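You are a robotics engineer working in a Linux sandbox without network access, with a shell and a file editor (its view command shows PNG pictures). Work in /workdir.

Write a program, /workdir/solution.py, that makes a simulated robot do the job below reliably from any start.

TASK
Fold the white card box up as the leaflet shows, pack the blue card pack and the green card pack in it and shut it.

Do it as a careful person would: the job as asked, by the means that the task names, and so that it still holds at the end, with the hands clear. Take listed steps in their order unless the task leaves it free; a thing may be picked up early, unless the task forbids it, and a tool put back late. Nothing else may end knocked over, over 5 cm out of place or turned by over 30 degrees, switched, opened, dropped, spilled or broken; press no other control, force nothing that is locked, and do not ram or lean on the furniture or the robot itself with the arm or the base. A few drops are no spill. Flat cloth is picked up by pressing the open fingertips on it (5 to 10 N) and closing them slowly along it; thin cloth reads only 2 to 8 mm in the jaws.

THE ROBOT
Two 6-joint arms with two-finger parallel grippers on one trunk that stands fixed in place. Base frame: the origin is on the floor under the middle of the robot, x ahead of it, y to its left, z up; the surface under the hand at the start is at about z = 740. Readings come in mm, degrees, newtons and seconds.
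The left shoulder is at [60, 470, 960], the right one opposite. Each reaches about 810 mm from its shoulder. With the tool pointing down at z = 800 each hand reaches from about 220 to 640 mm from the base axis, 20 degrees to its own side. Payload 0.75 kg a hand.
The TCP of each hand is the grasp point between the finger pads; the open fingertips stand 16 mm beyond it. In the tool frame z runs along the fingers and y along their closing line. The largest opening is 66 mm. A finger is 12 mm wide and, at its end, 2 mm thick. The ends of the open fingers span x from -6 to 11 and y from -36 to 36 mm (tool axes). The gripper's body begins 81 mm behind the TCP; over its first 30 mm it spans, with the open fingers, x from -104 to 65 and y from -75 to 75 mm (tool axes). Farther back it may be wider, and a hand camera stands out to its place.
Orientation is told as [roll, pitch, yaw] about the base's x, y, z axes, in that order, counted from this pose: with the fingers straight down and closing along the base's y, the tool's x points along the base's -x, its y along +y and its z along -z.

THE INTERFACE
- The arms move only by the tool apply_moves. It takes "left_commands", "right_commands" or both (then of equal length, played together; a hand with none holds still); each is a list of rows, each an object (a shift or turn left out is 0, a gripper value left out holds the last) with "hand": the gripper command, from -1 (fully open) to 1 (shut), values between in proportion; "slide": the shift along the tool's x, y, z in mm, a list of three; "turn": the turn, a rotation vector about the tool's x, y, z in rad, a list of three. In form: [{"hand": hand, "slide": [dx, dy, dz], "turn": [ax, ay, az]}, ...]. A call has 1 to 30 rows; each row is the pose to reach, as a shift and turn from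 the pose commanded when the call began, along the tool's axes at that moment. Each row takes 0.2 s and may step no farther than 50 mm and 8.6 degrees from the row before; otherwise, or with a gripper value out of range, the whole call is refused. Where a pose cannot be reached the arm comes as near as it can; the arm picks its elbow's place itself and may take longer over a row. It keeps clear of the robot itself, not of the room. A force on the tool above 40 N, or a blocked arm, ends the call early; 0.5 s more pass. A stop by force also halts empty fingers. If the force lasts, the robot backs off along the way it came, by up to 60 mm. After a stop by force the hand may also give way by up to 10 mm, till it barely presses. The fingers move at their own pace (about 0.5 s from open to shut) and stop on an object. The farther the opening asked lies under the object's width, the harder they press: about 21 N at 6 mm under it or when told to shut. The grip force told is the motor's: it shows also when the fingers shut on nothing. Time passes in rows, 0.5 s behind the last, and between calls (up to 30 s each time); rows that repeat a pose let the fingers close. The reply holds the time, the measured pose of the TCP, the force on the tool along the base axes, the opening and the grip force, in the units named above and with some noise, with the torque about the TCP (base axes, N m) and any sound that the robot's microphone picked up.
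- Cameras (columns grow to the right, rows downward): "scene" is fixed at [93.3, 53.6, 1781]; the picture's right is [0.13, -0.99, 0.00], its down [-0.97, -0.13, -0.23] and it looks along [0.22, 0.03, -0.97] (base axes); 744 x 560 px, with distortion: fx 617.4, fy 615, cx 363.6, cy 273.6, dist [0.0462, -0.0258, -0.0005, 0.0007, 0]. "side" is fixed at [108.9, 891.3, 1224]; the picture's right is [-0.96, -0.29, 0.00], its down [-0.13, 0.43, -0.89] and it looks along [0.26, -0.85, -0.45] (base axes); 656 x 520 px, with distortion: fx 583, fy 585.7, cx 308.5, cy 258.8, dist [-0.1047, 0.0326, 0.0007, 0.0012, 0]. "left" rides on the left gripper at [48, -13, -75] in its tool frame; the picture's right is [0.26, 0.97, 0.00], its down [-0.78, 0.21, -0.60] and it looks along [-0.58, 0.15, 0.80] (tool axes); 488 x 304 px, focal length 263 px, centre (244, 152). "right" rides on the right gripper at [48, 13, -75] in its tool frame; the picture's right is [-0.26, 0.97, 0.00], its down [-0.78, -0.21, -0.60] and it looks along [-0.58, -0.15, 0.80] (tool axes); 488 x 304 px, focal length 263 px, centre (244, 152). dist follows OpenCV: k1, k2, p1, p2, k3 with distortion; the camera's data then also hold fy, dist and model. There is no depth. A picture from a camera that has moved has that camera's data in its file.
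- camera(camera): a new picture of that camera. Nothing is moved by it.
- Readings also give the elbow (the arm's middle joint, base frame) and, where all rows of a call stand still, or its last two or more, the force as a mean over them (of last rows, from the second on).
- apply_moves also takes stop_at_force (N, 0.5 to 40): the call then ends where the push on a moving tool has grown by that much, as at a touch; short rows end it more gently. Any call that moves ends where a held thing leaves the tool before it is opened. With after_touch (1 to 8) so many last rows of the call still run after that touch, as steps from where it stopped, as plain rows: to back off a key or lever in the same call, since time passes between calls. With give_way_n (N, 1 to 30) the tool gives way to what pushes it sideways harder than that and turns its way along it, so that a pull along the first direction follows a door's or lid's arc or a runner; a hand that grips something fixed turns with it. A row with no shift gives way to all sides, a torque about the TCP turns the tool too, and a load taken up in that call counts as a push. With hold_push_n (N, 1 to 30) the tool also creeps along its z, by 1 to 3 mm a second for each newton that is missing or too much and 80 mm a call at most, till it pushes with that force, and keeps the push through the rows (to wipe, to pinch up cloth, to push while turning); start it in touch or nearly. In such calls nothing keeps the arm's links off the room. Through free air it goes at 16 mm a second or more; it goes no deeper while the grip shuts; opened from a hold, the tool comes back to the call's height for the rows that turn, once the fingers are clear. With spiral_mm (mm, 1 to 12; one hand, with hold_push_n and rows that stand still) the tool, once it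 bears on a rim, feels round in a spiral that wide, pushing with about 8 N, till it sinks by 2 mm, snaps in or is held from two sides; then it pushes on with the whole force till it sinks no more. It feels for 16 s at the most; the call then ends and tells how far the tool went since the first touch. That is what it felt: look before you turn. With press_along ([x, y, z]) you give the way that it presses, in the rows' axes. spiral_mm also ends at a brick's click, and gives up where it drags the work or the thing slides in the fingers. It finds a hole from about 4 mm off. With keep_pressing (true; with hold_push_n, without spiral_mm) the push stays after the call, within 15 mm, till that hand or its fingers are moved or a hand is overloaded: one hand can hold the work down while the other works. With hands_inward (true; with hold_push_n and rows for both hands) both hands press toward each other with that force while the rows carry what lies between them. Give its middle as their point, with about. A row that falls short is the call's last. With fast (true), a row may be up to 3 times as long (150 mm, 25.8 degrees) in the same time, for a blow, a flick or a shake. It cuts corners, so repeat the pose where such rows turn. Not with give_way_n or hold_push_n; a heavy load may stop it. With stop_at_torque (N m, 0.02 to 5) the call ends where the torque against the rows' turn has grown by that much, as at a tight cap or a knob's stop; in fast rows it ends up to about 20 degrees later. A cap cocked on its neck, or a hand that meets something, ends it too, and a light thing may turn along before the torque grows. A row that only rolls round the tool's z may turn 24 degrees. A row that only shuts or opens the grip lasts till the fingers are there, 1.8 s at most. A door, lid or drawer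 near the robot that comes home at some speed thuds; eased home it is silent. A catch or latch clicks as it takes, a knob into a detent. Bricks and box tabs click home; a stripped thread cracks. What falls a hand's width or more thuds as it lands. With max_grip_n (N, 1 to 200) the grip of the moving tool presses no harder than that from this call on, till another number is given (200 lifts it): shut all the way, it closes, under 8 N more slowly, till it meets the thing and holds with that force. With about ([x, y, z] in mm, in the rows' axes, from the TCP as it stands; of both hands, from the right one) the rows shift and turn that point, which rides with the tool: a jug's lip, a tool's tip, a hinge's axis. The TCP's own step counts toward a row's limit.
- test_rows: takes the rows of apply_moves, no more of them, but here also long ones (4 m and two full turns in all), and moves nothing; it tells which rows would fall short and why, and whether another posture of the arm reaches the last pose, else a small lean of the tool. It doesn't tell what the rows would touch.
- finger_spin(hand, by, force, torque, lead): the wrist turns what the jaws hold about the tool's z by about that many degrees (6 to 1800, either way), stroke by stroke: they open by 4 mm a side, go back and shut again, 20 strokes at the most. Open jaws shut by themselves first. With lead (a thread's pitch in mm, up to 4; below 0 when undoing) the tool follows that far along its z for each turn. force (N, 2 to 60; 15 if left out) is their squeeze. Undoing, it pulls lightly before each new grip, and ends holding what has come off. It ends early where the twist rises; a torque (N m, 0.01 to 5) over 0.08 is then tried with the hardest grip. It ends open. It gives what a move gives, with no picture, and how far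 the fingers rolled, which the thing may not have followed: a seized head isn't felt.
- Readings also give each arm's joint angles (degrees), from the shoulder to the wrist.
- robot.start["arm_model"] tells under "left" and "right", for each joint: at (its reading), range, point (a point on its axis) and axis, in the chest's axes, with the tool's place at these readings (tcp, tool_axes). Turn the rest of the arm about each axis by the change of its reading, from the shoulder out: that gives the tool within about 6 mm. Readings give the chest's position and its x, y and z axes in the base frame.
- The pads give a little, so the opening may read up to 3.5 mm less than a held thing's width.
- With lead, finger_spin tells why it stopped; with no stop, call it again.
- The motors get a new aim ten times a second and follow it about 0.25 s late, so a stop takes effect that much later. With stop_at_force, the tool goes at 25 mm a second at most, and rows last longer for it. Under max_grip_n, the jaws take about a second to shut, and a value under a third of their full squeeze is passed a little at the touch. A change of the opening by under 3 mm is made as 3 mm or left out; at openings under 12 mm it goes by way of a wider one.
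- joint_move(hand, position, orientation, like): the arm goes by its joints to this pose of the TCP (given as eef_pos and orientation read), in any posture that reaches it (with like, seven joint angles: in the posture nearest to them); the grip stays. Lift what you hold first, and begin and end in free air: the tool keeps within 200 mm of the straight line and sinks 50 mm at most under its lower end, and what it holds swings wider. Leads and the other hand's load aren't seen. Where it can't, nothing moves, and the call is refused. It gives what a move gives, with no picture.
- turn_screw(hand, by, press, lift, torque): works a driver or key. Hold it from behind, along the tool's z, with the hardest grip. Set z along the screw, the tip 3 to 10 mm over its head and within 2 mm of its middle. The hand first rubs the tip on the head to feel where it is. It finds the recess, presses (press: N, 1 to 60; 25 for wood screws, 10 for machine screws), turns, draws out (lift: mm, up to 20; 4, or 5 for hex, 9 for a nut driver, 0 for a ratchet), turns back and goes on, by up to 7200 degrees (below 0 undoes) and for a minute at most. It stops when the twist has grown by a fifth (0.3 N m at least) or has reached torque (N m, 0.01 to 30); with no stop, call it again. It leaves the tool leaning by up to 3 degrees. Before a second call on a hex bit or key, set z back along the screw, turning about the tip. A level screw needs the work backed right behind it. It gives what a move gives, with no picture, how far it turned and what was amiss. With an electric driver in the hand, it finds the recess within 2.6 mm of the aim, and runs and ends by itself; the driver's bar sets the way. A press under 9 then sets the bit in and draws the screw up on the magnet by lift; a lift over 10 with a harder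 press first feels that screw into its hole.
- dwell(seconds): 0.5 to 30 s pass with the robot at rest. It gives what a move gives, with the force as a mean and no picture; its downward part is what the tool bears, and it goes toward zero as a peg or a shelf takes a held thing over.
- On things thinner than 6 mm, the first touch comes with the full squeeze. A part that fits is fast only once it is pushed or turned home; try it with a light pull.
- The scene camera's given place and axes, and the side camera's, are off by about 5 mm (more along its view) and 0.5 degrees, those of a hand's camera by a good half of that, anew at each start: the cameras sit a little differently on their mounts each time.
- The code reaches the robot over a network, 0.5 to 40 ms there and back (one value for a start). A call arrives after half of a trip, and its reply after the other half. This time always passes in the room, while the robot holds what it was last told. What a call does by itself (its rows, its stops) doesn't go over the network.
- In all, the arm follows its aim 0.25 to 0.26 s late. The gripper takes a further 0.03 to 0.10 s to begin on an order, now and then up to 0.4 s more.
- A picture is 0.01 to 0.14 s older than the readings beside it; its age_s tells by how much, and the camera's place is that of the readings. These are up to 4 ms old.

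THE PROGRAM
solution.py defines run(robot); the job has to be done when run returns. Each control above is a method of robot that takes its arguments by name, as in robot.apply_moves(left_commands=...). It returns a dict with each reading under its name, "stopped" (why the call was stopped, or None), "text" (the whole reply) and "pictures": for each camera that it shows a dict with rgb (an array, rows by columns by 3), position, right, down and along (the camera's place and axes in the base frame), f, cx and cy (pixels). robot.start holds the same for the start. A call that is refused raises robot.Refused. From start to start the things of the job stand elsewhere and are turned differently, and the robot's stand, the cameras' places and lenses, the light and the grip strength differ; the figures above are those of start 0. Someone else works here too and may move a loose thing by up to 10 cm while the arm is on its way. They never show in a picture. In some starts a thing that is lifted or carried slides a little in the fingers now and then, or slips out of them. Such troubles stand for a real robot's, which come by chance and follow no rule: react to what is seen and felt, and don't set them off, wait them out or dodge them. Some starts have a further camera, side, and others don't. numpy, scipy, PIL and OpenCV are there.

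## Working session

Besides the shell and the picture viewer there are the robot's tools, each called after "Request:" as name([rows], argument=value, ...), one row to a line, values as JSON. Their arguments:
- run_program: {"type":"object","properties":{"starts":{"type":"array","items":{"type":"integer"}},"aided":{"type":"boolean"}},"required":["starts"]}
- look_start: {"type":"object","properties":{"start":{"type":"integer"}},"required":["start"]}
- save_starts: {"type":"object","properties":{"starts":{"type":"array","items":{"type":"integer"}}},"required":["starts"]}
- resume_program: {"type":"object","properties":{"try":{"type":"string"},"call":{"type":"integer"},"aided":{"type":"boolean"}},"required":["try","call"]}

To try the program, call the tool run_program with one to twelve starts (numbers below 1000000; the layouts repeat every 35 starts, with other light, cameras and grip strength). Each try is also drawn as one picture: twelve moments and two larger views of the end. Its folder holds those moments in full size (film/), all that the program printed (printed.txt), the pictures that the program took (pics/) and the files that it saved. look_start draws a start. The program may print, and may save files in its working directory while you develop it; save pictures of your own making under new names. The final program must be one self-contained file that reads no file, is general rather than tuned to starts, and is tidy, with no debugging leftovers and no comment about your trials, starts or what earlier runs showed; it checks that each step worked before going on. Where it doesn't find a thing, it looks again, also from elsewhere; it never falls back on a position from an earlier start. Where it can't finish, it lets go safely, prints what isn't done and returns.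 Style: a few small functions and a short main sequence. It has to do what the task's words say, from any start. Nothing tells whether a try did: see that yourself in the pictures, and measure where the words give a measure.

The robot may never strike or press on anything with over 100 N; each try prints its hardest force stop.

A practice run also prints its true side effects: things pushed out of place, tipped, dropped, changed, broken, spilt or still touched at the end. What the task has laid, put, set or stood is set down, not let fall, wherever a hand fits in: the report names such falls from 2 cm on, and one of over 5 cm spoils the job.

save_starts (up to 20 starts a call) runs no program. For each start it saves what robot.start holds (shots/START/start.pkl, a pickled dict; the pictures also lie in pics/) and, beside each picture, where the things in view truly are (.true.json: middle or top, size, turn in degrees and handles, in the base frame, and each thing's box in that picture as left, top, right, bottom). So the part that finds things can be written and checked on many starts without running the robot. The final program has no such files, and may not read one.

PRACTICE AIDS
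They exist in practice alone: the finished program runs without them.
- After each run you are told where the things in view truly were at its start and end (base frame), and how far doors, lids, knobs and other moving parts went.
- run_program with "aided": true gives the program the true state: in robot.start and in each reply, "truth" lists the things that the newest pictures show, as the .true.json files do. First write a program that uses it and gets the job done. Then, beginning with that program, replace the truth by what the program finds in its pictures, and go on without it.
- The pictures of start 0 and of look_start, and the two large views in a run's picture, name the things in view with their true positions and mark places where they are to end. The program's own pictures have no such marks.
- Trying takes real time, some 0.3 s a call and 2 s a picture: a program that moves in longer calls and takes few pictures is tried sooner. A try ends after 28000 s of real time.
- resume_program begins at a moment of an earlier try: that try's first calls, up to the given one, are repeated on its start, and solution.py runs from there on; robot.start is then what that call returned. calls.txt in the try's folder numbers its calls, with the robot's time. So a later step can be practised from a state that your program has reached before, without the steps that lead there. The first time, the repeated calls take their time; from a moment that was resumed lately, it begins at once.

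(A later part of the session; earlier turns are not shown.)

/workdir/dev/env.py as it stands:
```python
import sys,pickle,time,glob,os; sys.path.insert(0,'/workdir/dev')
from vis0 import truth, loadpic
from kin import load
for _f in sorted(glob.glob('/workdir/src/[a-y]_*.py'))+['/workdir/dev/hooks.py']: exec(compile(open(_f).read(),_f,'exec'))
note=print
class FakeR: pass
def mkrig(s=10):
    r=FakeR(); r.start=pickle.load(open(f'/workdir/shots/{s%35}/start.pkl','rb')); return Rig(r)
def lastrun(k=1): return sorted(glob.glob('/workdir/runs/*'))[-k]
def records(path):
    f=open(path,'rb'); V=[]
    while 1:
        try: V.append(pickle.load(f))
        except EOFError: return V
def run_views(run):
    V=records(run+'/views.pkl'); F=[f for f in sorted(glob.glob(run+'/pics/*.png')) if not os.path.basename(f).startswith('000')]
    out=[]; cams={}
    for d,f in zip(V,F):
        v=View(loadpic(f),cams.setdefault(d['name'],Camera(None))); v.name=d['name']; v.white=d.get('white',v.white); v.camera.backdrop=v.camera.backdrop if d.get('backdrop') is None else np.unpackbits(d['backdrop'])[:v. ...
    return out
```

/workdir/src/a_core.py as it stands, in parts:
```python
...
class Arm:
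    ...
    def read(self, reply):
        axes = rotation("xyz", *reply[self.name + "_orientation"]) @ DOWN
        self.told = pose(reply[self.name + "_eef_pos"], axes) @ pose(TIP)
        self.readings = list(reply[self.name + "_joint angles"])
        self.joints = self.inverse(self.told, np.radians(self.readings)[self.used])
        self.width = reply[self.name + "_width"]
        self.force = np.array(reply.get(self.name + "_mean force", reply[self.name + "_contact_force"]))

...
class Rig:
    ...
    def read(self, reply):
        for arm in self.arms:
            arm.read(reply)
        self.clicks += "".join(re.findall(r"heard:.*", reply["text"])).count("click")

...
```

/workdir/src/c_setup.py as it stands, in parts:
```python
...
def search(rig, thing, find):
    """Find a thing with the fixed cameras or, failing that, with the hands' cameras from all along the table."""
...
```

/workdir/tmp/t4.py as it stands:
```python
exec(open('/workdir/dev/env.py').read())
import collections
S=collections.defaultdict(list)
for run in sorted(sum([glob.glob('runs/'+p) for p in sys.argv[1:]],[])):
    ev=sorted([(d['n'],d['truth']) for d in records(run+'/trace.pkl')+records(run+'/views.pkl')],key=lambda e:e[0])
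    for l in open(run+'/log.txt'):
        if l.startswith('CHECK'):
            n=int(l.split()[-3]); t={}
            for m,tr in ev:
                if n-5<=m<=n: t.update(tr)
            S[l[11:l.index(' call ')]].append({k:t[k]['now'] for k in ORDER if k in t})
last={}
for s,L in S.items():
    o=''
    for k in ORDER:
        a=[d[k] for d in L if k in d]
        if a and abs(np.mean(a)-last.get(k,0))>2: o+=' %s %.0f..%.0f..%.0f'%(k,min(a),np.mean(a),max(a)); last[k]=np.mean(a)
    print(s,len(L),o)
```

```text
truly, at the start (base frame, mm): white card box middle [323.0, 218.0, 741.0], turned 28.0 degrees; blue card pack middle [406.0, -138.0, 748.0], turned 37.0 degrees; white card box inside top [322.0, 220.0, 743.0], turned 28.0 degrees; green card pack middle [422.0, 516.0, 748.0], turned 63.0 degrees; white card box left front ear middle [268.0, 76.0, 741.0], turned to -0.0 degrees (shut 90.0, open 0.0); white card box wall top middle [387.0, 99.0, 741.0], turned to -0.0 degrees (shut 90.0, open 0.0); white card box inner wall middle [402.0, 71.0, 741.0], turned to -0.0 degrees (shut 90.0, open 0.0); white card box front wall middle [371.0, 127.0, 741.0], turned to -0.0 degrees (shut 90.0, open 0.0); white card box left side middle [221.0, 164.0, 741.0], turned to -0.0 degrees (shut 90.0, open 0.0); white card box right back ear middle [377.0, 361.0, 741.0], turned to 0.0 degrees (shut 90.0, open 0.0); white card box right lid wing middle [318.0, 448.0, 741.0], turned to 0.0 degrees (shut 90.0, open 0.0); white card box back wall middle [274.0, 309.0, 741.0], turned to -0.0 degrees (shut 90.0, open 0.0); white card box lid middle [228.0, 396.0, 741.0], turned to -0.0 degrees (shut 90.0, open 0.0); white card box right side middle [425.0, 273.0, 741.0],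 turned to -0.0 degrees (shut 90.0, open 0.0); white card box lid flap middle [184.0, 478.0, 741.0], turned to 0.0 degrees (shut 90.0, open 0.0); white card box right front ear middle [472.0, 185.0, 741.0], turned to -0.0 degrees (shut 90.0, open 0.0)
truly, at the end (base frame, mm): white card box middle [369.0, -7.0, 742.0], turned 6.0 degrees; blue card pack middle [491.0, -343.0, 748.0], turned 36.0 degrees; white card box inside top [369.0, -6.0, 743.0], turned 6.0 degrees; green card pack middle [422.0, 516.0, 748.0], turned 63.0 degrees; white card box lid flap middle [337.0, 285.0, 742.0], turned to 0.0 degrees (shut 90.0, open 0.0); corner carton middle [660.0, -355.0, 762.0], turned -94.0 degrees; white card box inner wall middle [387.0, -174.0, 742.0], turned to 0.1 degrees (shut 90.0, open 0.0); white card box right lid wing middle [450.0, 207.0, 742.0], turned to 0.1 degrees (shut 90.0, open 0.0); white card box wall top middle [383.0, -142.0, 742.0], turned to -0.1 degrees (shut 90.0, open 0.0); white card box lid middle [347.0, 193.0, 742.0], turned to -0.0 degrees (shut 90.0, open 0.0); wax tin middle [660.0, -250.0, 767.0], turned -79.0 degrees; leaflet middle [641.0, 235.0, 873.0], turned -88.0 degrees; white card box front wall middle [380.0, -110.0, 742.0], turned to 0.1 degrees (shut 90.0, open 0.0); white card box left lid wing middle [244.0, 185.0, 742.0], turned to 0.1 degrees (shut 90.0, open 0.0); chalk tub middle [740.0, 630.0, 777.0], turned -96.0 degrees; white card box right front ear middle [443.0, -85.0, 774.0], turned to 60.6 degrees (shut 90.0, open 0.0)
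truly, parts that move: white card box left front ear turns from 90 (shut) to 0 (open) degrees: -0 at the start, -6.7 to 172 on the way, 89.6 at the end; white card box wall top turns from 90 (shut) to 0 (open) degrees: -0 at the start, -0.1 to 0.1 on the way, -0.1 at the end; white card box inner wall turns from 90 (shut) to 0 (open) degrees: -0 at the start, -0 to 0.2 on the way, 0.1 at the end; white card box front wall turns from 90 (shut) to 0 (open) degrees: -0 at the start, -0 to 0.1 on the way, 0.1 at the end; white card box left side turns from 90 (shut) to 0 (open) degrees: -0 at the start, -0 to 138 on the way, 70.1 at the end; white card box right back ear turns from 90 (shut) to 0 (open) degrees: 0 at the start, -7.5 to 169.4 on the way, 86.4 at the end; white card box right lid wing turns from 90 (shut) to 0 (open) degrees: 0 at the start, 0 to 0.1 on the way, 0.1 at the end; white card box back wall turns from 90 (shut) to 0 (open) degrees: -0 at the start, -0 to -0 on the way, 0 at the end

start 73: the program ran to its end; ended at 1126 s after 393 calls; force stops 0; side effects: none; picture: runs/060_start73/film.png
truly, at the start (base frame, mm): white card box middle [330.0, 62.0, 741.0], turned -21.0 degrees; blue card pack middle [366.0, -269.0, 748.0], turned -15.0 degrees; white card box inside top [331.0, 64.0, 743.0], turned -21.0 degrees; green card pack middle [300.0, 396.0, 748.0], turned -115.0 degrees; white card box right front ear middle [401.0, -73.0, 741.0], turned to -0.0 degrees (shut 90.0, open 0.0); white card box front wall middle [293.0, -34.0, 741.0], turned to -0.0 degrees (shut 90.0, open 0.0); white card box wall top middle [281.0, -64.0, 741.0], turned to -0.0 degrees (shut 90.0, open 0.0); white card box inner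 wall middle [269.0, -94.0, 741.0], turned to -0.0 degrees (shut 90.0, open 0.0); white card box right side middle [438.0, 20.0, 741.0], turned to -0.0 degrees (shut 90.0, open 0.0); white card box lid middle [403.0, 250.0, 741.0], turned to -0.0 degrees (shut 90.0, open 0.0); white card box back wall middle [368.0, 159.0, 741.0], turned to -0.0 degrees (shut 90.0, open 0.0); white card box left lid wing middle [308.0, 291.0, 741.0], turned to 0.0 degrees (shut 90.0, open 0.0); white card box left back ear middle [259.0, 198.0, 741.0], turned to 0.0 degrees (shut 90.0, open 0.0); white card box left front ear middle [186.0, 11.0, 741.0], turned to -0.0 degrees (shut 90.0, open 0.0); white card box lid flap middle [437.0, 337.0, 741.0], turned to 0.0 degrees (shut 90.0, open 0.0); white card box right lid wing middle [501.0, 215.0, 741.0], turned to 0.0 degrees (shut 90.0, open 0.0)
truly, at the end (base frame, mm): white card box middle [365.0, -21.0, 741.0], turned 0.0 degrees; blue card pack middle [406.0, -18.0, 751.0], turned 91.0 degrees; white card box inside top [365.0, -20.0, 743.0], turned 0.0 degrees; green card pack middle [334.0, -13.0, 751.0], turned -89.0 degrees; corner carton middle [710.0, -455.0, 762.0], turned -94.0 degrees; wax tin middle [710.0, -350.0, 767.0], turned -79.0 degrees; white card box wall top middle [365.0, -92.0, 799.0], turned to 94.0 degrees (shut 90.0, open 0.0); white card box front wall middle [365.0, -96.0, 771.0], turned to 89.5 degrees (shut 90.0, open 0.0); white card box right front ear middle [422.0, -92.0, 771.0], turned to 89.6 degrees (shut 90.0, open 0.0); white card box inner wall middle [365.0, -88.0, 770.0], turned to 85.3 degrees (shut 90.0, open 0.0); white card box lid flap middle [365.0, -84.0, 771.0], turned to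 86.4 degrees (shut 90.0, open 0.0); white card box left front ear middle [308.0, -92.0, 771.0], turned to 89.6 degrees (shut 90.0, open 0.0); chalk tub middle [790.0, 530.0, 777.0], turned -96.0 degrees; staple carton middle [710.0, -240.0, 762.0], turned -103.0 degrees
truly, parts that move: white card box right front ear turns from 90 (shut) to 0 (open) degrees: -0 at the start, -7.9 to 170.2 on the way, 89.6 at the end; white card box front wall turns from 90 (shut) to 0 (open) degrees: -0 at the start, -0 to 90.7 on the way, 89.5 at the end; white card box wall top turns from 90 (shut) to 0 (open) degrees: -0 at the start, -0.1 to 97.1 on the way, 94 at the end; white card box inner wall turns from 90 (shut) to 0 (open) degrees: -0 at the start, -0 to 108.8 on the way, 85.3 at the end; white card box right side turns from 90 (shut) to 0 (open) degrees: -0 at the start, -0 to 138.6 on the way, 89.7 at the end; white card box lid turns from 90 (shut) to 0 (open) degrees: -0 at the start, -2.1 to 93.4 on the way, 93.4 at the end; white card box back wall turns from 90 (shut) to 0 (open) degrees: -0 at the start, -1 to 90.5 on the way, 88.1 at the end; white card box left lid wing turns from 90 (shut) to 0 (open) degrees: 0 at the start, 0 to 152 on the way, 90.6 at the end

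start 74: the program ran to its end; ended at 1144 s after 425 calls; force stops 0; side effects: none; picture: runs/060_start74/film.png
truly, at the start (base frame, mm): white card box middle [298.0, 87.0, 741.0], turned 30.0 degrees; blue card pack middle [405.0, -247.0, 748.0], turned -69.0 degrees; white card box inside top [298.0, 88.0, 743.0], turned 30.0 degrees; green card pack middle [494.0, 532.0, 748.0], turned -120.0 degrees; white card box wall top middle [366.0, -31.0, 741.0], turned to -0.0 degrees (shut 90.0, open 0.0); white card box front wall middle [350.0, -2.0, 741.0], turned to -0.0 degrees (shut 90.0, open 0.0); white card box inner wall middle [382.0, -58.0, 741.0], turned to -0.0 degrees (shut 90.0, open 0.0); white card box left front ear middle [248.0, -57.0, 741.0], turned to -0.0 degrees (shut 90.0, open 0.0); white card box right front ear middle [448.0, 58.0, 741.0], turned to -0.0 degrees (shut 90.0, open 0.0); white card box right back ear middle [348.0, 231.0, 741.0], turned to 0.0 degrees (shut 90.0, open 0.0); white card box left side middle [198.0, 29.0, 741.0], turned to 0.0 degrees (shut 90.0, open 0.0); white card box right side middle [399.0, 145.0, 741.0], turned to -0.0 degrees (shut 90.0, open 0.0); white card box right lid wing middle [286.0, 316.0, 741.0], turned to 0.0 degrees (shut 90.0, open 0.0); white card box back wall middle [247.0, 176.0, 741.0], turned to -0.0 degrees (shut 90.0, open 0.0); white card box lid middle [198.0, 261.0, 741.0], turned to -0.0 degrees (shut 90.0, open 0.0); leaflet middle [659.0, 261.0, 873.0], turned -88.0 degrees
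truly, at the end (base frame, mm): green card pack middle [324.0, -5.0, 751.0], turned -89.0 degrees; corner carton middle [660.0, -405.0, 762.0], turned -94.0 degrees; wax tin middle [660.0, -300.0, 767.0], turned -79.0 degrees; leaflet middle [659.0, 261.0, 873.0], turned -88.0 degrees; chalk tub middle [740.0, 580.0, 777.0], turned -96.0 degrees; white card box wall top middle [354.0, -85.0, 799.0], turned to 93.9 degrees (shut 90.0, open 0.0); white card box front wall middle [354.0, -88.0, 771.0], turned to 89.5 degrees (shut 90.0, open 0.0); paste tub middle [760.0, -400.0, 777.0], turned -82.0 degrees; white card box inner wall middle [354.0, -81.0, 770.0], turned to 85.4 degrees (shut 90.0, open 0.0); staple carton middle [660.0, -190.0, 762.0], turned -103.0 degrees
truly, parts that move: white card box wall top turns from 90 (shut) to 0 (open) degrees: -0 at the start, -0.2 to 96.2 on the way, 93.9 at the end; white card box front wall turns from 90 (shut) to 0 (open) degrees: -0 at the start, -0 to 90.7 on the way, 89.5 at the end; white card box inner wall turns from 90 (shut) to 0 (open) degrees: -0 at the start, -0 to 110.5 on the way, 85.4 at the end; white card box left front ear turns from 90 (shut) to 0 (open) degrees: -0 at the start, -8.1 to 172 on the way, 89.6 at the end; white card box right front ear turns from 90 (shut) to 0 (open) degrees: -0 at the start, -7.8 to 172 on the way, 89.6 at the end; white card box right back ear turns from 90 (shut) to 0 (open) degrees: 0 at the start, -7.8 to 172 on the way, 91.2 at the end; white card box left side turns from 90 (shut) to 0 (open) degrees: 0 at the start, 0 to 138.7 on the way, 89.7 at the end; white card box right side turns from 90 (shut) to 0 (open) degrees: -0 at the start, -0 to 138.6 on the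 way, 89.7 at the end

start 75: the program ran to its end; ended at 1061 s after 400 calls; force stops 0; side effects: none; picture: runs/060_start75/film.png
truly, at the start (base frame, mm): white card box middle [358.0, 17.0, 741.0], turned -22.0 degrees; blue card pack middle [316.0, -328.0, 748.0], turned -8.0 degrees; white card box inside top [358.0, 19.0, 743.0], turned -22.0 degrees; green card pack middle [297.0, 454.0, 748.0], turned 164.0 degrees; white card box wall top middle [306.0, -109.0, 741.0], turned to -0.0 degrees (shut 90.0, open 0.0); white card box front wall middle [319.0, -79.0, 741.0], turned to -0.0 degrees (shut 90.0, open 0.0); white card box inner wall middle [294.0, -138.0, 741.0], turned to -0.0 degrees (shut 90.0, open 0.0); white card box right front ear middle [427.0, -119.0, 741.0], turned to -0.0 degrees (shut 90.0, open 0.0); white card box left front ear middle [213.0, -32.0, 741.0], turned to -0.0 degrees (shut 90.0, open 0.0); white card box right side middle [465.0, -27.0, 741.0], turned to -0.0 degrees (shut 90.0, open 0.0); white card box left lid wing middle [339.0, 246.0, 741.0], turned to 0.0 degrees (shut 90.0, open 0.0); white card box lid middle [434.0, 203.0, 741.0], turned to -0.0 degrees (shut 90.0, open 0.0); white card box left back ear middle [289.0, 153.0, 741.0], turned to 0.0 degrees (shut 90.0, open 0.0); white card box back wall middle [397.0, 113.0, 741.0], turned to -0.0 degrees (shut 90.0, open 0.0); white card box left side middle [251.0, 61.0, 741.0], turned to -0.0 degrees (shut 90.0, open 0.0); white card box lid flap middle [469.0, 290.0, 741.0], turned to 0.0 degrees (shut 90.0, open 0.0)
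truly, at the end (base frame, mm): white card box middle [365.0, -17.0, 741.0], turned -1.0 degrees; green card pack middle [332.0, -12.0, 751.0], turned 89.0 degrees; corner carton middle [660.0, -455.0, 762.0], turned -94.0 degrees; wax tin middle [660.0, -350.0, 767.0], turned -79.0 degrees; chalk tub middle [740.0, 530.0, 777.0], turned -96.0 degrees; staple carton middle [660.0, -240.0, 762.0], turned -103.0 degrees; white card box wall top middle [364.0, -88.0, 799.0], turned to 94.0 degrees (shut 90.0, open 0.0); paste tub middle [760.0, -450.0, 777.0], turned -82.0 degrees; white card box front wall middle [364.0, -92.0, 771.0], turned to 89.5 degrees (shut 90.0, open 0.0); white card box inner wall middle [364.0, -85.0, 770.0], turned to 85.3 degrees (shut 90.0, open 0.0); white card box lid flap middle [364.0, -80.0, 774.0], turned to 87.4 degrees (shut 90.0, open 0.0); eyelet carton middle [760.0, -340.0, 762.0], turned -88.0 degrees
truly, parts that move: white card box wall top turns from 90 (shut) to 0 (open) degrees: -0 at the start, -0.1 to 94.8 on the way, 94 at the end; white card box front wall turns from 90 (shut) to 0 (open) degrees: -0 at the start, -0 to 90.7 on the way, 89.5 at the end; white card box inner wall turns from 90 (shut) to 0 (open) degrees: -0 at the start, -0.1 to 109.3 on the way, 85.3 at the end; white card box right front ear turns from 90 (shut) to 0 (open) degrees: -0 at the start, -8.7 to 169.7 on the way, 89.6 at the end; white card box left front ear turns from 90 (shut) to 0 (open) degrees: -0 at the start, -9.7 to 172 on the way, 89.6 at the end; white card box right side turns from 90 (shut) to 0 (open) degrees: -0 at the start, -0 to 139 on the way, 89.7 at the end; white card box left lid wing turns from 90 (shut) to 0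 (open) degrees: 0 at the start, 0 to 148.8 on the way, 88.6 at the end; white card box lid turns from 90 (shut) to 0 (open) degrees: -0 at the start, -2.1 to 92 on the way, 92 at the end

start 76: the program ran to its end; ended at 1070 s after 377 calls; force stops 0; side effects: none; picture: runs/060_start76/film.png
truly, at the start (base frame, mm): white card box middle [336.0, 133.0, 741.0], turned -12.0 degrees; blue card pack middle [360.0, -253.0, 748.0], turned 1.0 degrees; white card box inside top [336.0, 134.0, 743.0], turned -12.0 degrees; green card pack middle [512.0, 471.0, 748.0], turned -119.0 degrees; white card box inner wall middle [301.0, -31.0, 741.0], turned to -0.0 degrees (shut 90.0, open 0.0); white card box wall top middle [308.0, 0.0, 741.0], turned to -0.0 degrees (shut 90.0, open 0.0); white card box front wall middle [315.0, 31.0, 741.0], turned to -0.0 degrees (shut 90.0, open 0.0); white card box right front ear middle [428.0, 11.0, 741.0], turned to -0.0 degrees (shut 90.0, open 0.0); white card box lid middle [377.0, 330.0, 741.0], turned to -0.0 degrees (shut 90.0, open 0.0); white card box lid flap middle [396.0, 421.0, 741.0], turned to 0.0 degrees (shut 90.0, open 0.0); white card box left lid wing middle [276.0, 354.0, 741.0], turned to 0.0 degrees (shut 90.0, open 0.0); white card box left front ear middle [202.0, 58.0, 741.0], turned to -0.0 degrees (shut 90.0, open 0.0); white card box back wall middle [357.0, 234.0, 741.0], turned to -0.0 degrees (shut 90.0, open 0.0); white card box right side middle [449.0, 109.0, 741.0], turned to -0.0 degrees (shut 90.0, open 0.0); white card box right lid wing middle [479.0, 312.0, 741.0], turned to 0.0 degrees (shut 90.0, open 0.0); white card box left back ear middle [243.0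, 254.0, 741.0], turned to 0.0 degrees (shut 90.0, open 0.0)
truly, at the end (base frame, mm): white card box middle [354.0, -7.0, 741.0], turned 0.0 degrees; blue card pack middle [389.0, 1.0, 751.0], turned 91.0 degrees; white card box inside top [354.0, -5.0, 743.0], turned 0.0 degrees; green card pack middle [322.0, 0.0, 751.0], turned -89.0 degrees; corner carton middle [660.0, -455.0, 762.0], turned -94.0 degrees; wax tin middle [660.0, -350.0, 767.0], turned -79.0 degrees; chalk tub middle [740.0, 530.0, 777.0], turned -96.0 degrees; staple carton middle [660.0, -240.0, 762.0], turned -103.0 degrees; white card box wall top middle [354.0, -78.0, 799.0], turned to 92.7 degrees (shut 90.0, open 0.0); paste tub middle [760.0, -450.0, 777.0], turned -82.0 degrees; white card box front wall middle [354.0, -81.0, 771.0], turned to 89.5 degrees (shut 90.0, open 0.0); white card box right front ear middle [412.0, -77.0, 771.0], turned to 89.6 degrees (shut 90.0, open 0.0); white card box inner wall middle [354.0, -74.0, 771.0], turned to 86.5 degrees (shut 90.0, open 0.0); white card box lid flap middle [354.0, -69.0, 774.0], turned to 87.4 degrees (shut 90.0, open 0.0); eyelet carton middle [760.0, -340.0, 762.0], turned -88.0 degrees
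truly, parts that move: white card box inner wall turns from 90 (shut) to 0 (open) degrees: -0 at the start, -0 to 113.3 on the way, 86.5 at the end; white card box wall top turns from 90 (shut) to 0 (open) degrees: -0 at the start, -0.1 to 94.1 on the way, 92.7 at the end; white card box front wall turns from 90 (shut) to 0 (open) degrees: -0 at the start, -0 to 90.6 on the way, 89.5 at the end; white card box right front ear turns from 90 (shut) to 0 (open) degrees: -0 at the start, -6.1 to 169.2 on the way, 89.6 at the end; white card box lid turns from 90 (shut) to 0 (open) degrees: -0 at the start, -2.2 to 92.2 on the way, 92.2 at the end; white card box lid flap turns from 90 (shut) to 0 (open) degrees: 0 at the start, 0 to 115.9 on the way, 87.4 at the end; white card box left lid wing turns from 90 (shut) to 0 (open) degrees: 0 at the start, 0 to 149.4 on the way, 88.9 at the end; white card box left front ear turns from 90 (shut) to 0 (open) degrees: -0 at the start, -8.7 to 172 on the way, 89.6 at the end

start 77: the program ran to its end; ended at 597 s after 207 calls; force stops 0; side effects: none; picture: runs/060_start77/film.png
truly, at the start (base frame, mm): white card box middle [408.0, 55.0, 741.0], turned 17.0 degrees; blue card pack middle [289.0, -299.0, 748.0], turned -179.0 degrees; white card box inside top [408.0, 57.0, 743.0], turned 17.0 degrees; green card pack middle [373.0, 500.0, 748.0], turned -140.0 degrees; white card box left front ear middle [328.0, -74.0, 741.0], turned to -0.0 degrees (shut 90.0, open 0.0); white card box front wall middle [439.0, -43.0, 741.0], turned to -0.0 degrees (shut 90.0, open 0.0); white card box left side middle [298.0, 21.0, 741.0], turned to -0.0 degrees (shut 90.0, open 0.0); white card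 box wall top middle [449.0, -74.0, 741.0], turned to -0.0 degrees (shut 90.0, open 0.0); white card box inner wall middle [458.0, -105.0, 741.0], turned to -0.0 degrees (shut 90.0, open 0.0); white card box right lid wing middle [447.0, 282.0, 741.0], turned to 0.0 degrees (shut 90.0, open 0.0); white card box lid flap middle [321.0, 337.0, 741.0], turned to 0.0 degrees (shut 90.0, open 0.0); white card box lid middle [349.0, 248.0, 741.0], turned to -0.0 degrees (shut 90.0, open 0.0); white card box left back ear middle [269.0, 117.0, 741.0], turned to 0.0 degrees (shut 90.0, open 0.0); white card box right front ear middle [548.0, -6.0, 741.0], turned to -0.0 degrees (shut 90.0, open 0.0); white card box right back ear middle [489.0, 185.0, 741.0], turned to 0.0 degrees (shut 90.0, open 0.0); white card box back wall middle [378.0, 154.0, 741.0], turned to -0.0 degrees (shut 90.0, open 0.0)
truly, at the end (base frame, mm): white card box middle [370.0, -13.0, 742.0], turned 6.0 degrees; blue card pack middle [482.0, -339.0, 748.0], turned -178.0 degrees; white card box inside top [370.0, -11.0, 743.0], turned 6.0 degrees; green card pack middle [306.0, 520.0, 748.0], turned -142.0 degrees; white card box lid flap middle [341.0, 280.0, 742.0], turned to 0.0 degrees (shut 90.0, open 0.0); white card box inner wall middle [387.0, -180.0, 742.0], turned to 0.1 degrees (shut 90.0, open 0.0); white card box right lid wing middle [453.0, 201.0, 742.0], turned to 0.1 degrees (shut 90.0, open 0.0); corner carton middle [710.0, -405.0, 762.0], turned -94.0 degrees; white card box wall top middle [384.0, -148.0, 742.0], turned to -0.1 degrees (shut 90.0, open 0.0); white card box lid middle [350.0, 187.0, 742.0], turned to -0.0 degrees (shut 90.0, open 0.0); white card box front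 wall middle [381.0, -116.0, 742.0], turned to 0.1 degrees (shut 90.0, open 0.0); wax tin middle [710.0, -300.0, 767.0], turned -79.0 degrees; white card box left lid wing middle [246.0, 180.0, 742.0], turned to 0.1 degrees (shut 90.0, open 0.0); white card box left front ear middle [310.0, -90.0, 778.0], turned to 89.5 degrees (shut 90.0, open 0.0); white card box right front ear middle [448.0, -90.0, 777.0], turned to 62.5 degrees (shut 90.0, open 0.0); chalk tub middle [790.0, 580.0, 777.0], turned -96.0 degrees
truly, parts that move: white card box left front ear turns from 90 (shut) to 0 (open) degrees: -0 at the start, -6.4 to 172 on the way, 89.5 at the end; white card box front wall turns from 90 (shut) to 0 (open) degrees: -0 at the start, -0 to 0.1 on the way, 0.1 at the end; white card box left side turns from 90 (shut) to 0 (open) degrees: -0 at the start, -0 to 137.9 on the way, 71.3 at the end; white card box wall top turns from 90 (shut) to 0 (open) degrees: -0 at the start, -0.1 to -0 on the way, -0.1 at the end; white card box inner wall turns from 90 (shut) to 0 (open) degrees: -0 at the start, -0 to 0.1 on the way, 0.1 at the end; white card box right lid wing turns from 90 (shut) to 0 (open) degrees: 0 at the start, 0 to 0.1 on the way, 0.1 at the end; white card box lid flap turns from 90 (shut) to 0 (open) degrees: 0 at the start, 0 to 0 on the way, 0 at the end; white card box lid turns from 90 (shut) to 0 (open) degrees: -0 at the start, -0 to 0.1 on the way, -0 at the end
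```

```bash
cd /workdir; dev/log.sh '' 'RETRY|FAIL|!!|without' | grep -v "head pan\|click, click" | sed -E 's/checkpoints.*least/least/' | cut -c1-200 | head -70; python3 tmp/t4.py '060_*'
```

```text
===== runs/060_start52
least fit 0.85
===== runs/060_start67
calib without side
 !! call 98 ['stopped in row 13 (left hand): the force on the tool passed its limit at 40 N (the readings are from after the stop); the commanded pose is now the measured one']
RETRY stopped in row 13 (left hand): the force on the tool passed its limit at 40 N (the readings are from after the stop); the commanded pose is now the measured one ['near side']
RETRY None ['back']
RETRY None ['back']
RETRY None ['back']
RETRY None ['back']
FAILED not folded far enough: back
least fit 1.0
===== runs/060_start68
calib without side
least fit 0.95
===== runs/060_start69
RETRY None ['near side']
RETRY None ['near side']
RETRY None ['far front ear']
least fit 0.86
===== runs/060_start70
least fit 0.86
===== runs/060_start71
calib without side
least fit 0.99
===== runs/060_start72
RETRY None ['far front ear']
RETRY None ['far front ear']
RETRY None ['far front ear']
RETRY None ['far front ear']
FAILED not folded far enough: far front ear
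least fit 0.96
===== runs/060_start73
calib without side
RETRY None ['back']
least fit 0.97
===== runs/060_start74
 !! call 369 ['stopped in row 4 (left hand): the held thing left the tool; the commanded pose is now the measured one']
RETRY the pack is not in the fingers []
least fit 0.84
===== runs/060_start75
least fit 0.89
===== runs/060_start76
calib without side
least fit 0.99
===== runs/060_start77
calib without side
RETRY None ['far front ear']
RETRY None ['far front ear']
RETRY None ['far front ear']
RETRY None ['far front ear']
FAILED not folded far enough: far front ear
least fit 1.01
calibrated 12 
raise the far side 12  SF 81..82..82
raise the near side 12  SN 81..82..83
fold the back ears in 12  SF 71..73..74 SN 66..70..72 eFB 87..88..88 eNB 90..90..90
fold the front ears in 10  SN 71..73..76 eFF 86..87..89 eNF 89..89..90
raise the front 10  SF 82..82..83 SN 82..82..83 F 51..51..51 rim 21..22..23
roll the front in and lock it 10  SF 89..89..90 SN 89..90..91 eFF 90..90..90 eNB 76..86..90 F 90..90..90 rim 88..92..94 in 85..87..91
square the back ears 10  eFB 92..93..93 eNB 94..94..95
raise the back 10  B 29..30..30
lay the lid open 10  B -0..0..0
fold the far wing in 10  B 3..3..4 wF 89..91..93
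fold the near wing in 10  wN 89..90..91
fold the flap in 10  B 6..7..8 flap 67..68..70
pack the blue pack 10 
pack the green pack 10 
shut the lid 9  eNB 90..92..94 B 88..88..89 lid 91..92..93 flap 86..87..88
```

```bash
cd /workdir && dev/log.sh 72 '.' 138 175 | sed -E 's/ w[0-9]+//g' | head -14; dev/log.sh 77 'ear|obs' 140 180 | sed -E 's/ w[0-9]+//g' | head -12; dev/log.sh 69 'ear|obs|beside|pry 21|RETRY' 78 205 | sed -E 's/ w[0-9]+//g; s/ L\[.*\|/ |/' | head -40;  dev/log.sh 67 '.' 80 125 | sed -E 's/ w[0-9]+//g' | cut -c1-150| head -22; dev/log.sh 67 'obs' 390 440
```

```text
===== runs/060_start72
141 [359.5 -10.4 1.6] err[-2.4 0.4 -0.4] SF:72 SN:68 eFB:88 eNB:88
 near 147 {'hands': 1}
147 ear R[ 66. -11.6 24.4] e[-3.9 15.9 12.4] F[-5 3 4] | box[362 -10 741] 2 t0 SF=68 SN=68 eFF=153 eFB=87 eNB=90
154 ear R[-78.7 -22.5 14.2] e[-15.1 8. 0.9] F[ 0 -3 2] | SN=70 eFF=69 eNF=172
161 [360.7 -11.8 1.6] err[-2.2 -0. -0.4] eFF:70/69 eNF:90
RETRY None ['far front ear']
 near 166 {'hands': 4}
166 ear R[ 70.6 -12.4 27.7] e[ 0.7 15.2 15.7] F[-4 2 7] | box[364 -12 741] 2 t0 SF=46 eFF=126 eNF=90
173 [362. -13.2 1.6] err[-2.9 0.6 -0.4] eFF:61/60
RETRY None ['far front ear']
checkpoints 35 76 110 142 least fit 0.96
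===== runs/060_start77
140 ear R[65.5 -9.7 23. ] e[-4.4 17.8 11. ] F[-5 3 4] | box[363 -13 741] 2 t0 SF=66 SN=71 eFF=152 eFB=88 eNB=90
147 ear R[-78. -24. 13.4] e[-14.4 6.5 0.1] F[-1 -3 2] | SF=68 SN=69 eFF=64 eNF=172
153 [362.9 -10. 2.6] err[ 0.1 -0.7 0.6] eFF:65/64 eNF:88/90
RETRY None ['far front ear']
158 ear R[ 83.2 -32.6 18.1] e[13.2 -5.1 6.1] F[-2 -3 0] | box[371 -12 741] 6 t0 SF=72 eFF=66 eNF=90
164 [370.1 -9.2 6.3] err[-0.7 0. 0.3]
RETRY None ['far front ear']
169 [366.9 -10. 4.1] err[0.1 0.3 0.1]
174 [365.4 -10. 3.5] err[0.6 0.3 0.5]
179 [364.4 -10. 2.8] err[ 0.6 0.3 -0.2]
 near 184 {'hands': 2}
===== runs/060_start69
81 [320.6 -15.2 0.7] err[ 1. -0.6 0.7] SF:82
88 [345. -12.6 21.3] err[ 0.5 -1. 0.3]
94 [352.9 -10.9 24.2] err[ 1.3 -0.3 0.2]
98 beside R[32.1 -0.7 2. ] e[ 6.9 -0.7 -1.9] F[-12 -10 8] | box[352 -15 741] 24 t0 SF=81
100 pry 21 R[-5.3 17.6 32.4] e[-26.7 17.6 6.8] F[ 0 0 -3] | 
115 [352.6 -17.4 24.2] err[ 2.1 -0.8 0.2]
RETRY None ['near side']
119 beside R[31.6 -0.7 2.3] e[ 6.3 -0.7 -1.7] F[-11 -8 8] | box[351 -22 741] 24 t0
121 pry 21 R[-5.5 17. 33. ] e[-26.9 17. 7.4] F[ 0 0 -2] | box[349 -23 741] 24 t0
136 [352.3 -23.6 24.2] err[ 2.8 -1. 0.2]
RETRY None ['near side']
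140 beside R[31.3 -1.2 2.2] e[ 6.1 -1.2 -1.8] F[-11 -9 8] | box[350 -28 741] 24 t0
142 pry 21 R[23.4 1. 21.1] e[ 2.1 1. -4.5] F[-14 -7 -3] | SN=16
157 [357.7 -27. 26.6] err[2.2 0.6 0.6] SN:80/82
164 [366. -16.1 6.6] err[ 1.5 -0.5 0.6]
170 [358. -8.6 1.4] err[ 0.5 -0. 0.4]
175 ear | box[358 -12 741] 1 t0 SF=72 SN=82 eFB=171
182 ear | SN=69 eFB=87 eNB=172
189 [358.7 -8.9 1.5] err[ 0.2 -0.3 0.5] SF:74 SN:69 eFB:88 eNB:86
195 ear R[ 83.4 -31.2 18.7] e[13.5 -3.7 6.7] F[-2 -2 2] | SF=74 eFF=46 eNB=90
202 ear R[-79.7 -22.4 14.3] e[-16.1 8.1 0.9] F[-2 -3 1] | SN=73 eFF=38 eNF=172
checkpoints 35 82 158 190 222 243 268 288 303 314 345 375 393 416 431 462 least fit 0.86
===== runs/060_start67
84 [346.3 -14.3 21.9] err[-0.1 -0.8 -0.1]
 near 88 {'Rplate': 7}
88 beside R[33.2 -1.2 4.9] e[ 8. -1.2 0.9] F[-14 -17 21] L[-117.2 -31.4 3.1] e[-0.8 -1.4 -0.7] F[ 0 1 20] | box[336 -18 741] 22 t0 SF=82
89 pry 0 R[23.2 0.5 5.8] e[-2. 0.5 1. ] F[-15 -8 4] | 
90 pry 21 R[20.5 1.8 22.6] e[-0.9 1.8 -3. ] F[-13 -4 -3] | SN=17
91 pry 52 R[-12.9 14.5 49.2] e[-15.8 14.5 -1.3] F[ 0 0 -3] | SN=11
93 pried | 
 !! call 98 ['stopped in row 13 (left hand): the force on the tool passed its limit at 40 N (the readings are from after the stop); the commanded pose
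104 [367.6 -8. 25. ] err[-0.8 0.4 0. ] SN:14
RETRY stopped in row 13 (left hand): the force on the tool passed its limit at 40 N (the readings are from after the stop); the commanded pose is now 
109 [350.7 -10.3 25.6] err[ 0.3 0.2 -0.4]
113 beside R[33.6 0.5 4.5] e[8.4 0.5 0.6] F[-13 -15 20] L[-116.1 -31.7 3.2] e[ 0.3 -1.7 -0.6] F[-1 0 20] | box[341 -15 741] 26 t0
114 pry 0 R[21.8 2.7 6. ] e[-3.5 2.7 1.2] F[-14 -7 4] | 
115 pry 21 R[13.2 2.8 27.7] e[-8.2 2.8 2.1] F[-10 -4 -1] | SN=35 eNB=-3
116 pry 52 R[-5.3 8.5 46.9] e[-8.3 8.5 -3.6] F[-3 0 -4] | box[340 -18 741] 27 t0 SN=62 eNB=-1
118 pried | SN=39 eNB=5
125 held R[-65.9 0.8 32.8] e[ 1.1 0.8 -1.2] F[-6 -5 6] | box[347 -20 741] 29 t0 SN=138 eNF=-7 eNB=-7
checkpoints 33 79 130 159 178 198 223 242 256 266 295 324 341 361 375 least fit 1.0
===== runs/060_start67
404 [355.8 -19.8 -0.5] err[-1.6 -4.3 -0.5] B:80 lid:96 wF:88 flap:84/88
412 [355.8 -19.8 -0.5] err[-1.6 -4.3 -0.5]
420 [355.8 -19.8 -0.5] err[-1.6 -4.3 -0.5]
428 [355.8 -19.8 -0.5] err[-1.6 -4.3 -0.5]
checkpoints 33 79 130 159 178 198 223 242 256 266 295 324 341 361 375 least fit 1.0
```

```bash
cd /workdir && cat > tmp/t5.py <<'E'
import glob,re,sys,numpy as np
num=lambda s:[float(x) for x in re.findall(r'-?\d+\.?\d*',s)]
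def P(l): return [num(m) for m in re.findall(r'\[([^\]]*)\]',l)[:3]]
for run in sorted(sum([glob.glob('runs/'+p) for p in sys.argv[2:]],[])):
    step=0; off=''; L=open(run+'/log.txt').read().split('\n'); err=None
    for i,l in enumerate(L):
        if l.startswith('offset'): off=num(l)[:2]
        if l.startswith('CHECK'): step+=1
        if 'observe' in l and 'err' in l: err=P(l)[1]
        if ' beside ' in l and step==int(sys.argv[1]):
            R=[x for x in L[i:i+12] if re.match(r'\d+ (beside|pry|pried)',x)][:5]
            if len(R)<5: continue
            key={1:'SF',2:'SN',10:'wF',11:'wN'}[step]
            a=[(m[1] if (m:=re.search(key+r'=(-?\d+)',r)) else '-') for r in R[2:]]
            f=lambda r:'e%.0f,%.1f F%.0f,%.0f'%(P(r)[1][0],P(r)[1][2],np.hypot(*P(r)[2][:2]),P(r)[2][2])
            print(run[14:],'o%.0f err%.0f'%(off[0],err[0]),' | '.join(map(f,R[:3])),*a)
E
python3 tmp/t5.py 2 '053*' '058*' '060*'
```

```text
35 o5 err1 e3,0.4 F13,14 | e-2,0.1 F17,4 | e-0,-4.8 F15,-3 16 50 27
39 o3 err-0 e1,1.3 F5,6 | e-2,0.2 F17,3 | e-0,-3.8 F16,-3 17 58 31
41 o-0 err1 e4,0.9 F16,15 | e-1,0.2 F18,4 | e0,-3.1 F15,-2 18 51 26
44 o3 err-0 e3,-2.1 F13,7 | e3,-2.9 F22,3 | e4,-4.5 F17,-2 19 66 36
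47 o-8 err0 e-0,1.1 F9,10 | e-1,0.3 F19,4 | e-0,-4.5 F14,-3 16 55 29
48 o5 err1 e-0,1.4 F8,7 | e-1,0.6 F18,3 | e1,-3.8 F16,-3 16 54 29
50 o1 err-1 e-0,1.0 F10,10 | e-0,0.1 F17,4 | e1,-4.0 F16,-2 17 55 29
55 o2 err2 e8,1.1 F24,24 | e-3,1.2 F17,4 | e-1,-5.1 F13,-4 15 47 24
49 o-3 err1 e4,1.1 F9,8 | e-2,0.4 F17,3 | e-0,-3.8 F14,-3 16 51 26
51 o-3 err0 e2,1.7 F10,11 | e-1,0.7 F17,4 | e1,-4.0 F16,-2 16 51 26
52 o1 err1 e-1,-1.3 F8,5 | e-1,-2.1 F18,1 | e-0,-4.2 F17,-1 19 61 33
54 o4 err-0 e-0,1.2 F8,6 | e-1,0.1 F16,2 | e1,-3.8 F16,-3 17 56 30
57 o6 err0 e-1,-0.8 F8,4 | e-2,-1.8 F17,1 | e-0,-4.9 F16,-2 18 62 33
60 o0 err1 e7,-2.5 F13,9 | e6,-3.7 F22,2 | e-27,7.7 F1,-2 - - -
60 o0 err2 e5,-1.9 F13,6 | e5,-2.9 F21,0 | e4,-5.0 F17,-2 17 64 35
62 o0 err0 e0,-1.1 F9,5 | e0,-2.0 F19,1 | e1,-4.3 F16,-2 19 63 34
63 o-3 err0 e8,0.5 F21,22 | e-3,1.2 F15,2 | e-1,-3.9 F14,-3 16 49 26
64 o2 err0 e6,-1.6 F13,7 | e6,-2.6 F23,0 | e6,-5.8 F19,-2 16 66 36
65 o4 err-0 e10,0.9 F27,28 | e-2,1.1 F18,8 | e-0,-5.0 F14,-3 15 49 25
52 o1 err1 e-2,-1.5 F9,6 | e-2,-2.2 F17,1 | e-1,-4.0 F16,-2 20 60 32
67 o11 err-0 e8,0.9 F22,21 | e-2,1.0 F17,4 | e-1,-3.0 F14,-3 17 11 11
67 o11 err0 e8,0.6 F20,20 | e-4,1.2 F16,4 | e-8,2.1 F11,-1 35 62 39
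68 o-2 err1 e-0,1.6 F10,6 | e-1,0.7 F21,4 | e1,-4.0 F16,-3 16 58 31
69 o0 err1 e7,-1.9 F16,8 | e6,-3.0 F22,1 | e-27,6.8 F0,-3 - - -
69 o0 err2 e6,-1.7 F14,8 | e6,-2.8 F21,0 | e-27,7.4 F0,-2 1 1 1
69 o0 err3 e6,-1.8 F14,8 | e6,-3.0 F21,1 | e2,-4.5 F16,-3 16 54 28
70 o4 err1 e2,0.9 F11,10 | e-2,0.2 F16,3 | e-1,-4.8 F13,-3 16 49 25
71 o-4 err-0 e-2,0.9 F9,7 | e-2,0.1 F17,2 | e-1,-4.1 F14,-3 17 53 28
72 o1 err-2 e6,0.4 F14,11 | e-2,0.3 F17,2 | e-1,-3.7 F15,-3 17 54 28
73 o-10 err-0 e1,1.1 F10,10 | e-2,0.3 F17,8 | e-0,-5.0 F15,-2 16 54 28
74 o4 err-1 e3,1.1 F13,13 | e-1,0.4 F15,4 | e-0,-2.8 F14,-2 18 52 27
75 o-8 err1 e6,0.8 F16,16 | e-0,0.3 F19,5 | e2,-5.5 F15,-3 15 52 26
76 o-0 err1 e0,1.1 F12,12 | e-1,0.4 F19,5 | e0,-1.8 F14,-3 19 52 27
77 o-1 err1 e2,1.3 F10,10 | e-2,0.3 F17,5 | e-0,-3.0 F14,-3 18 52 27
```

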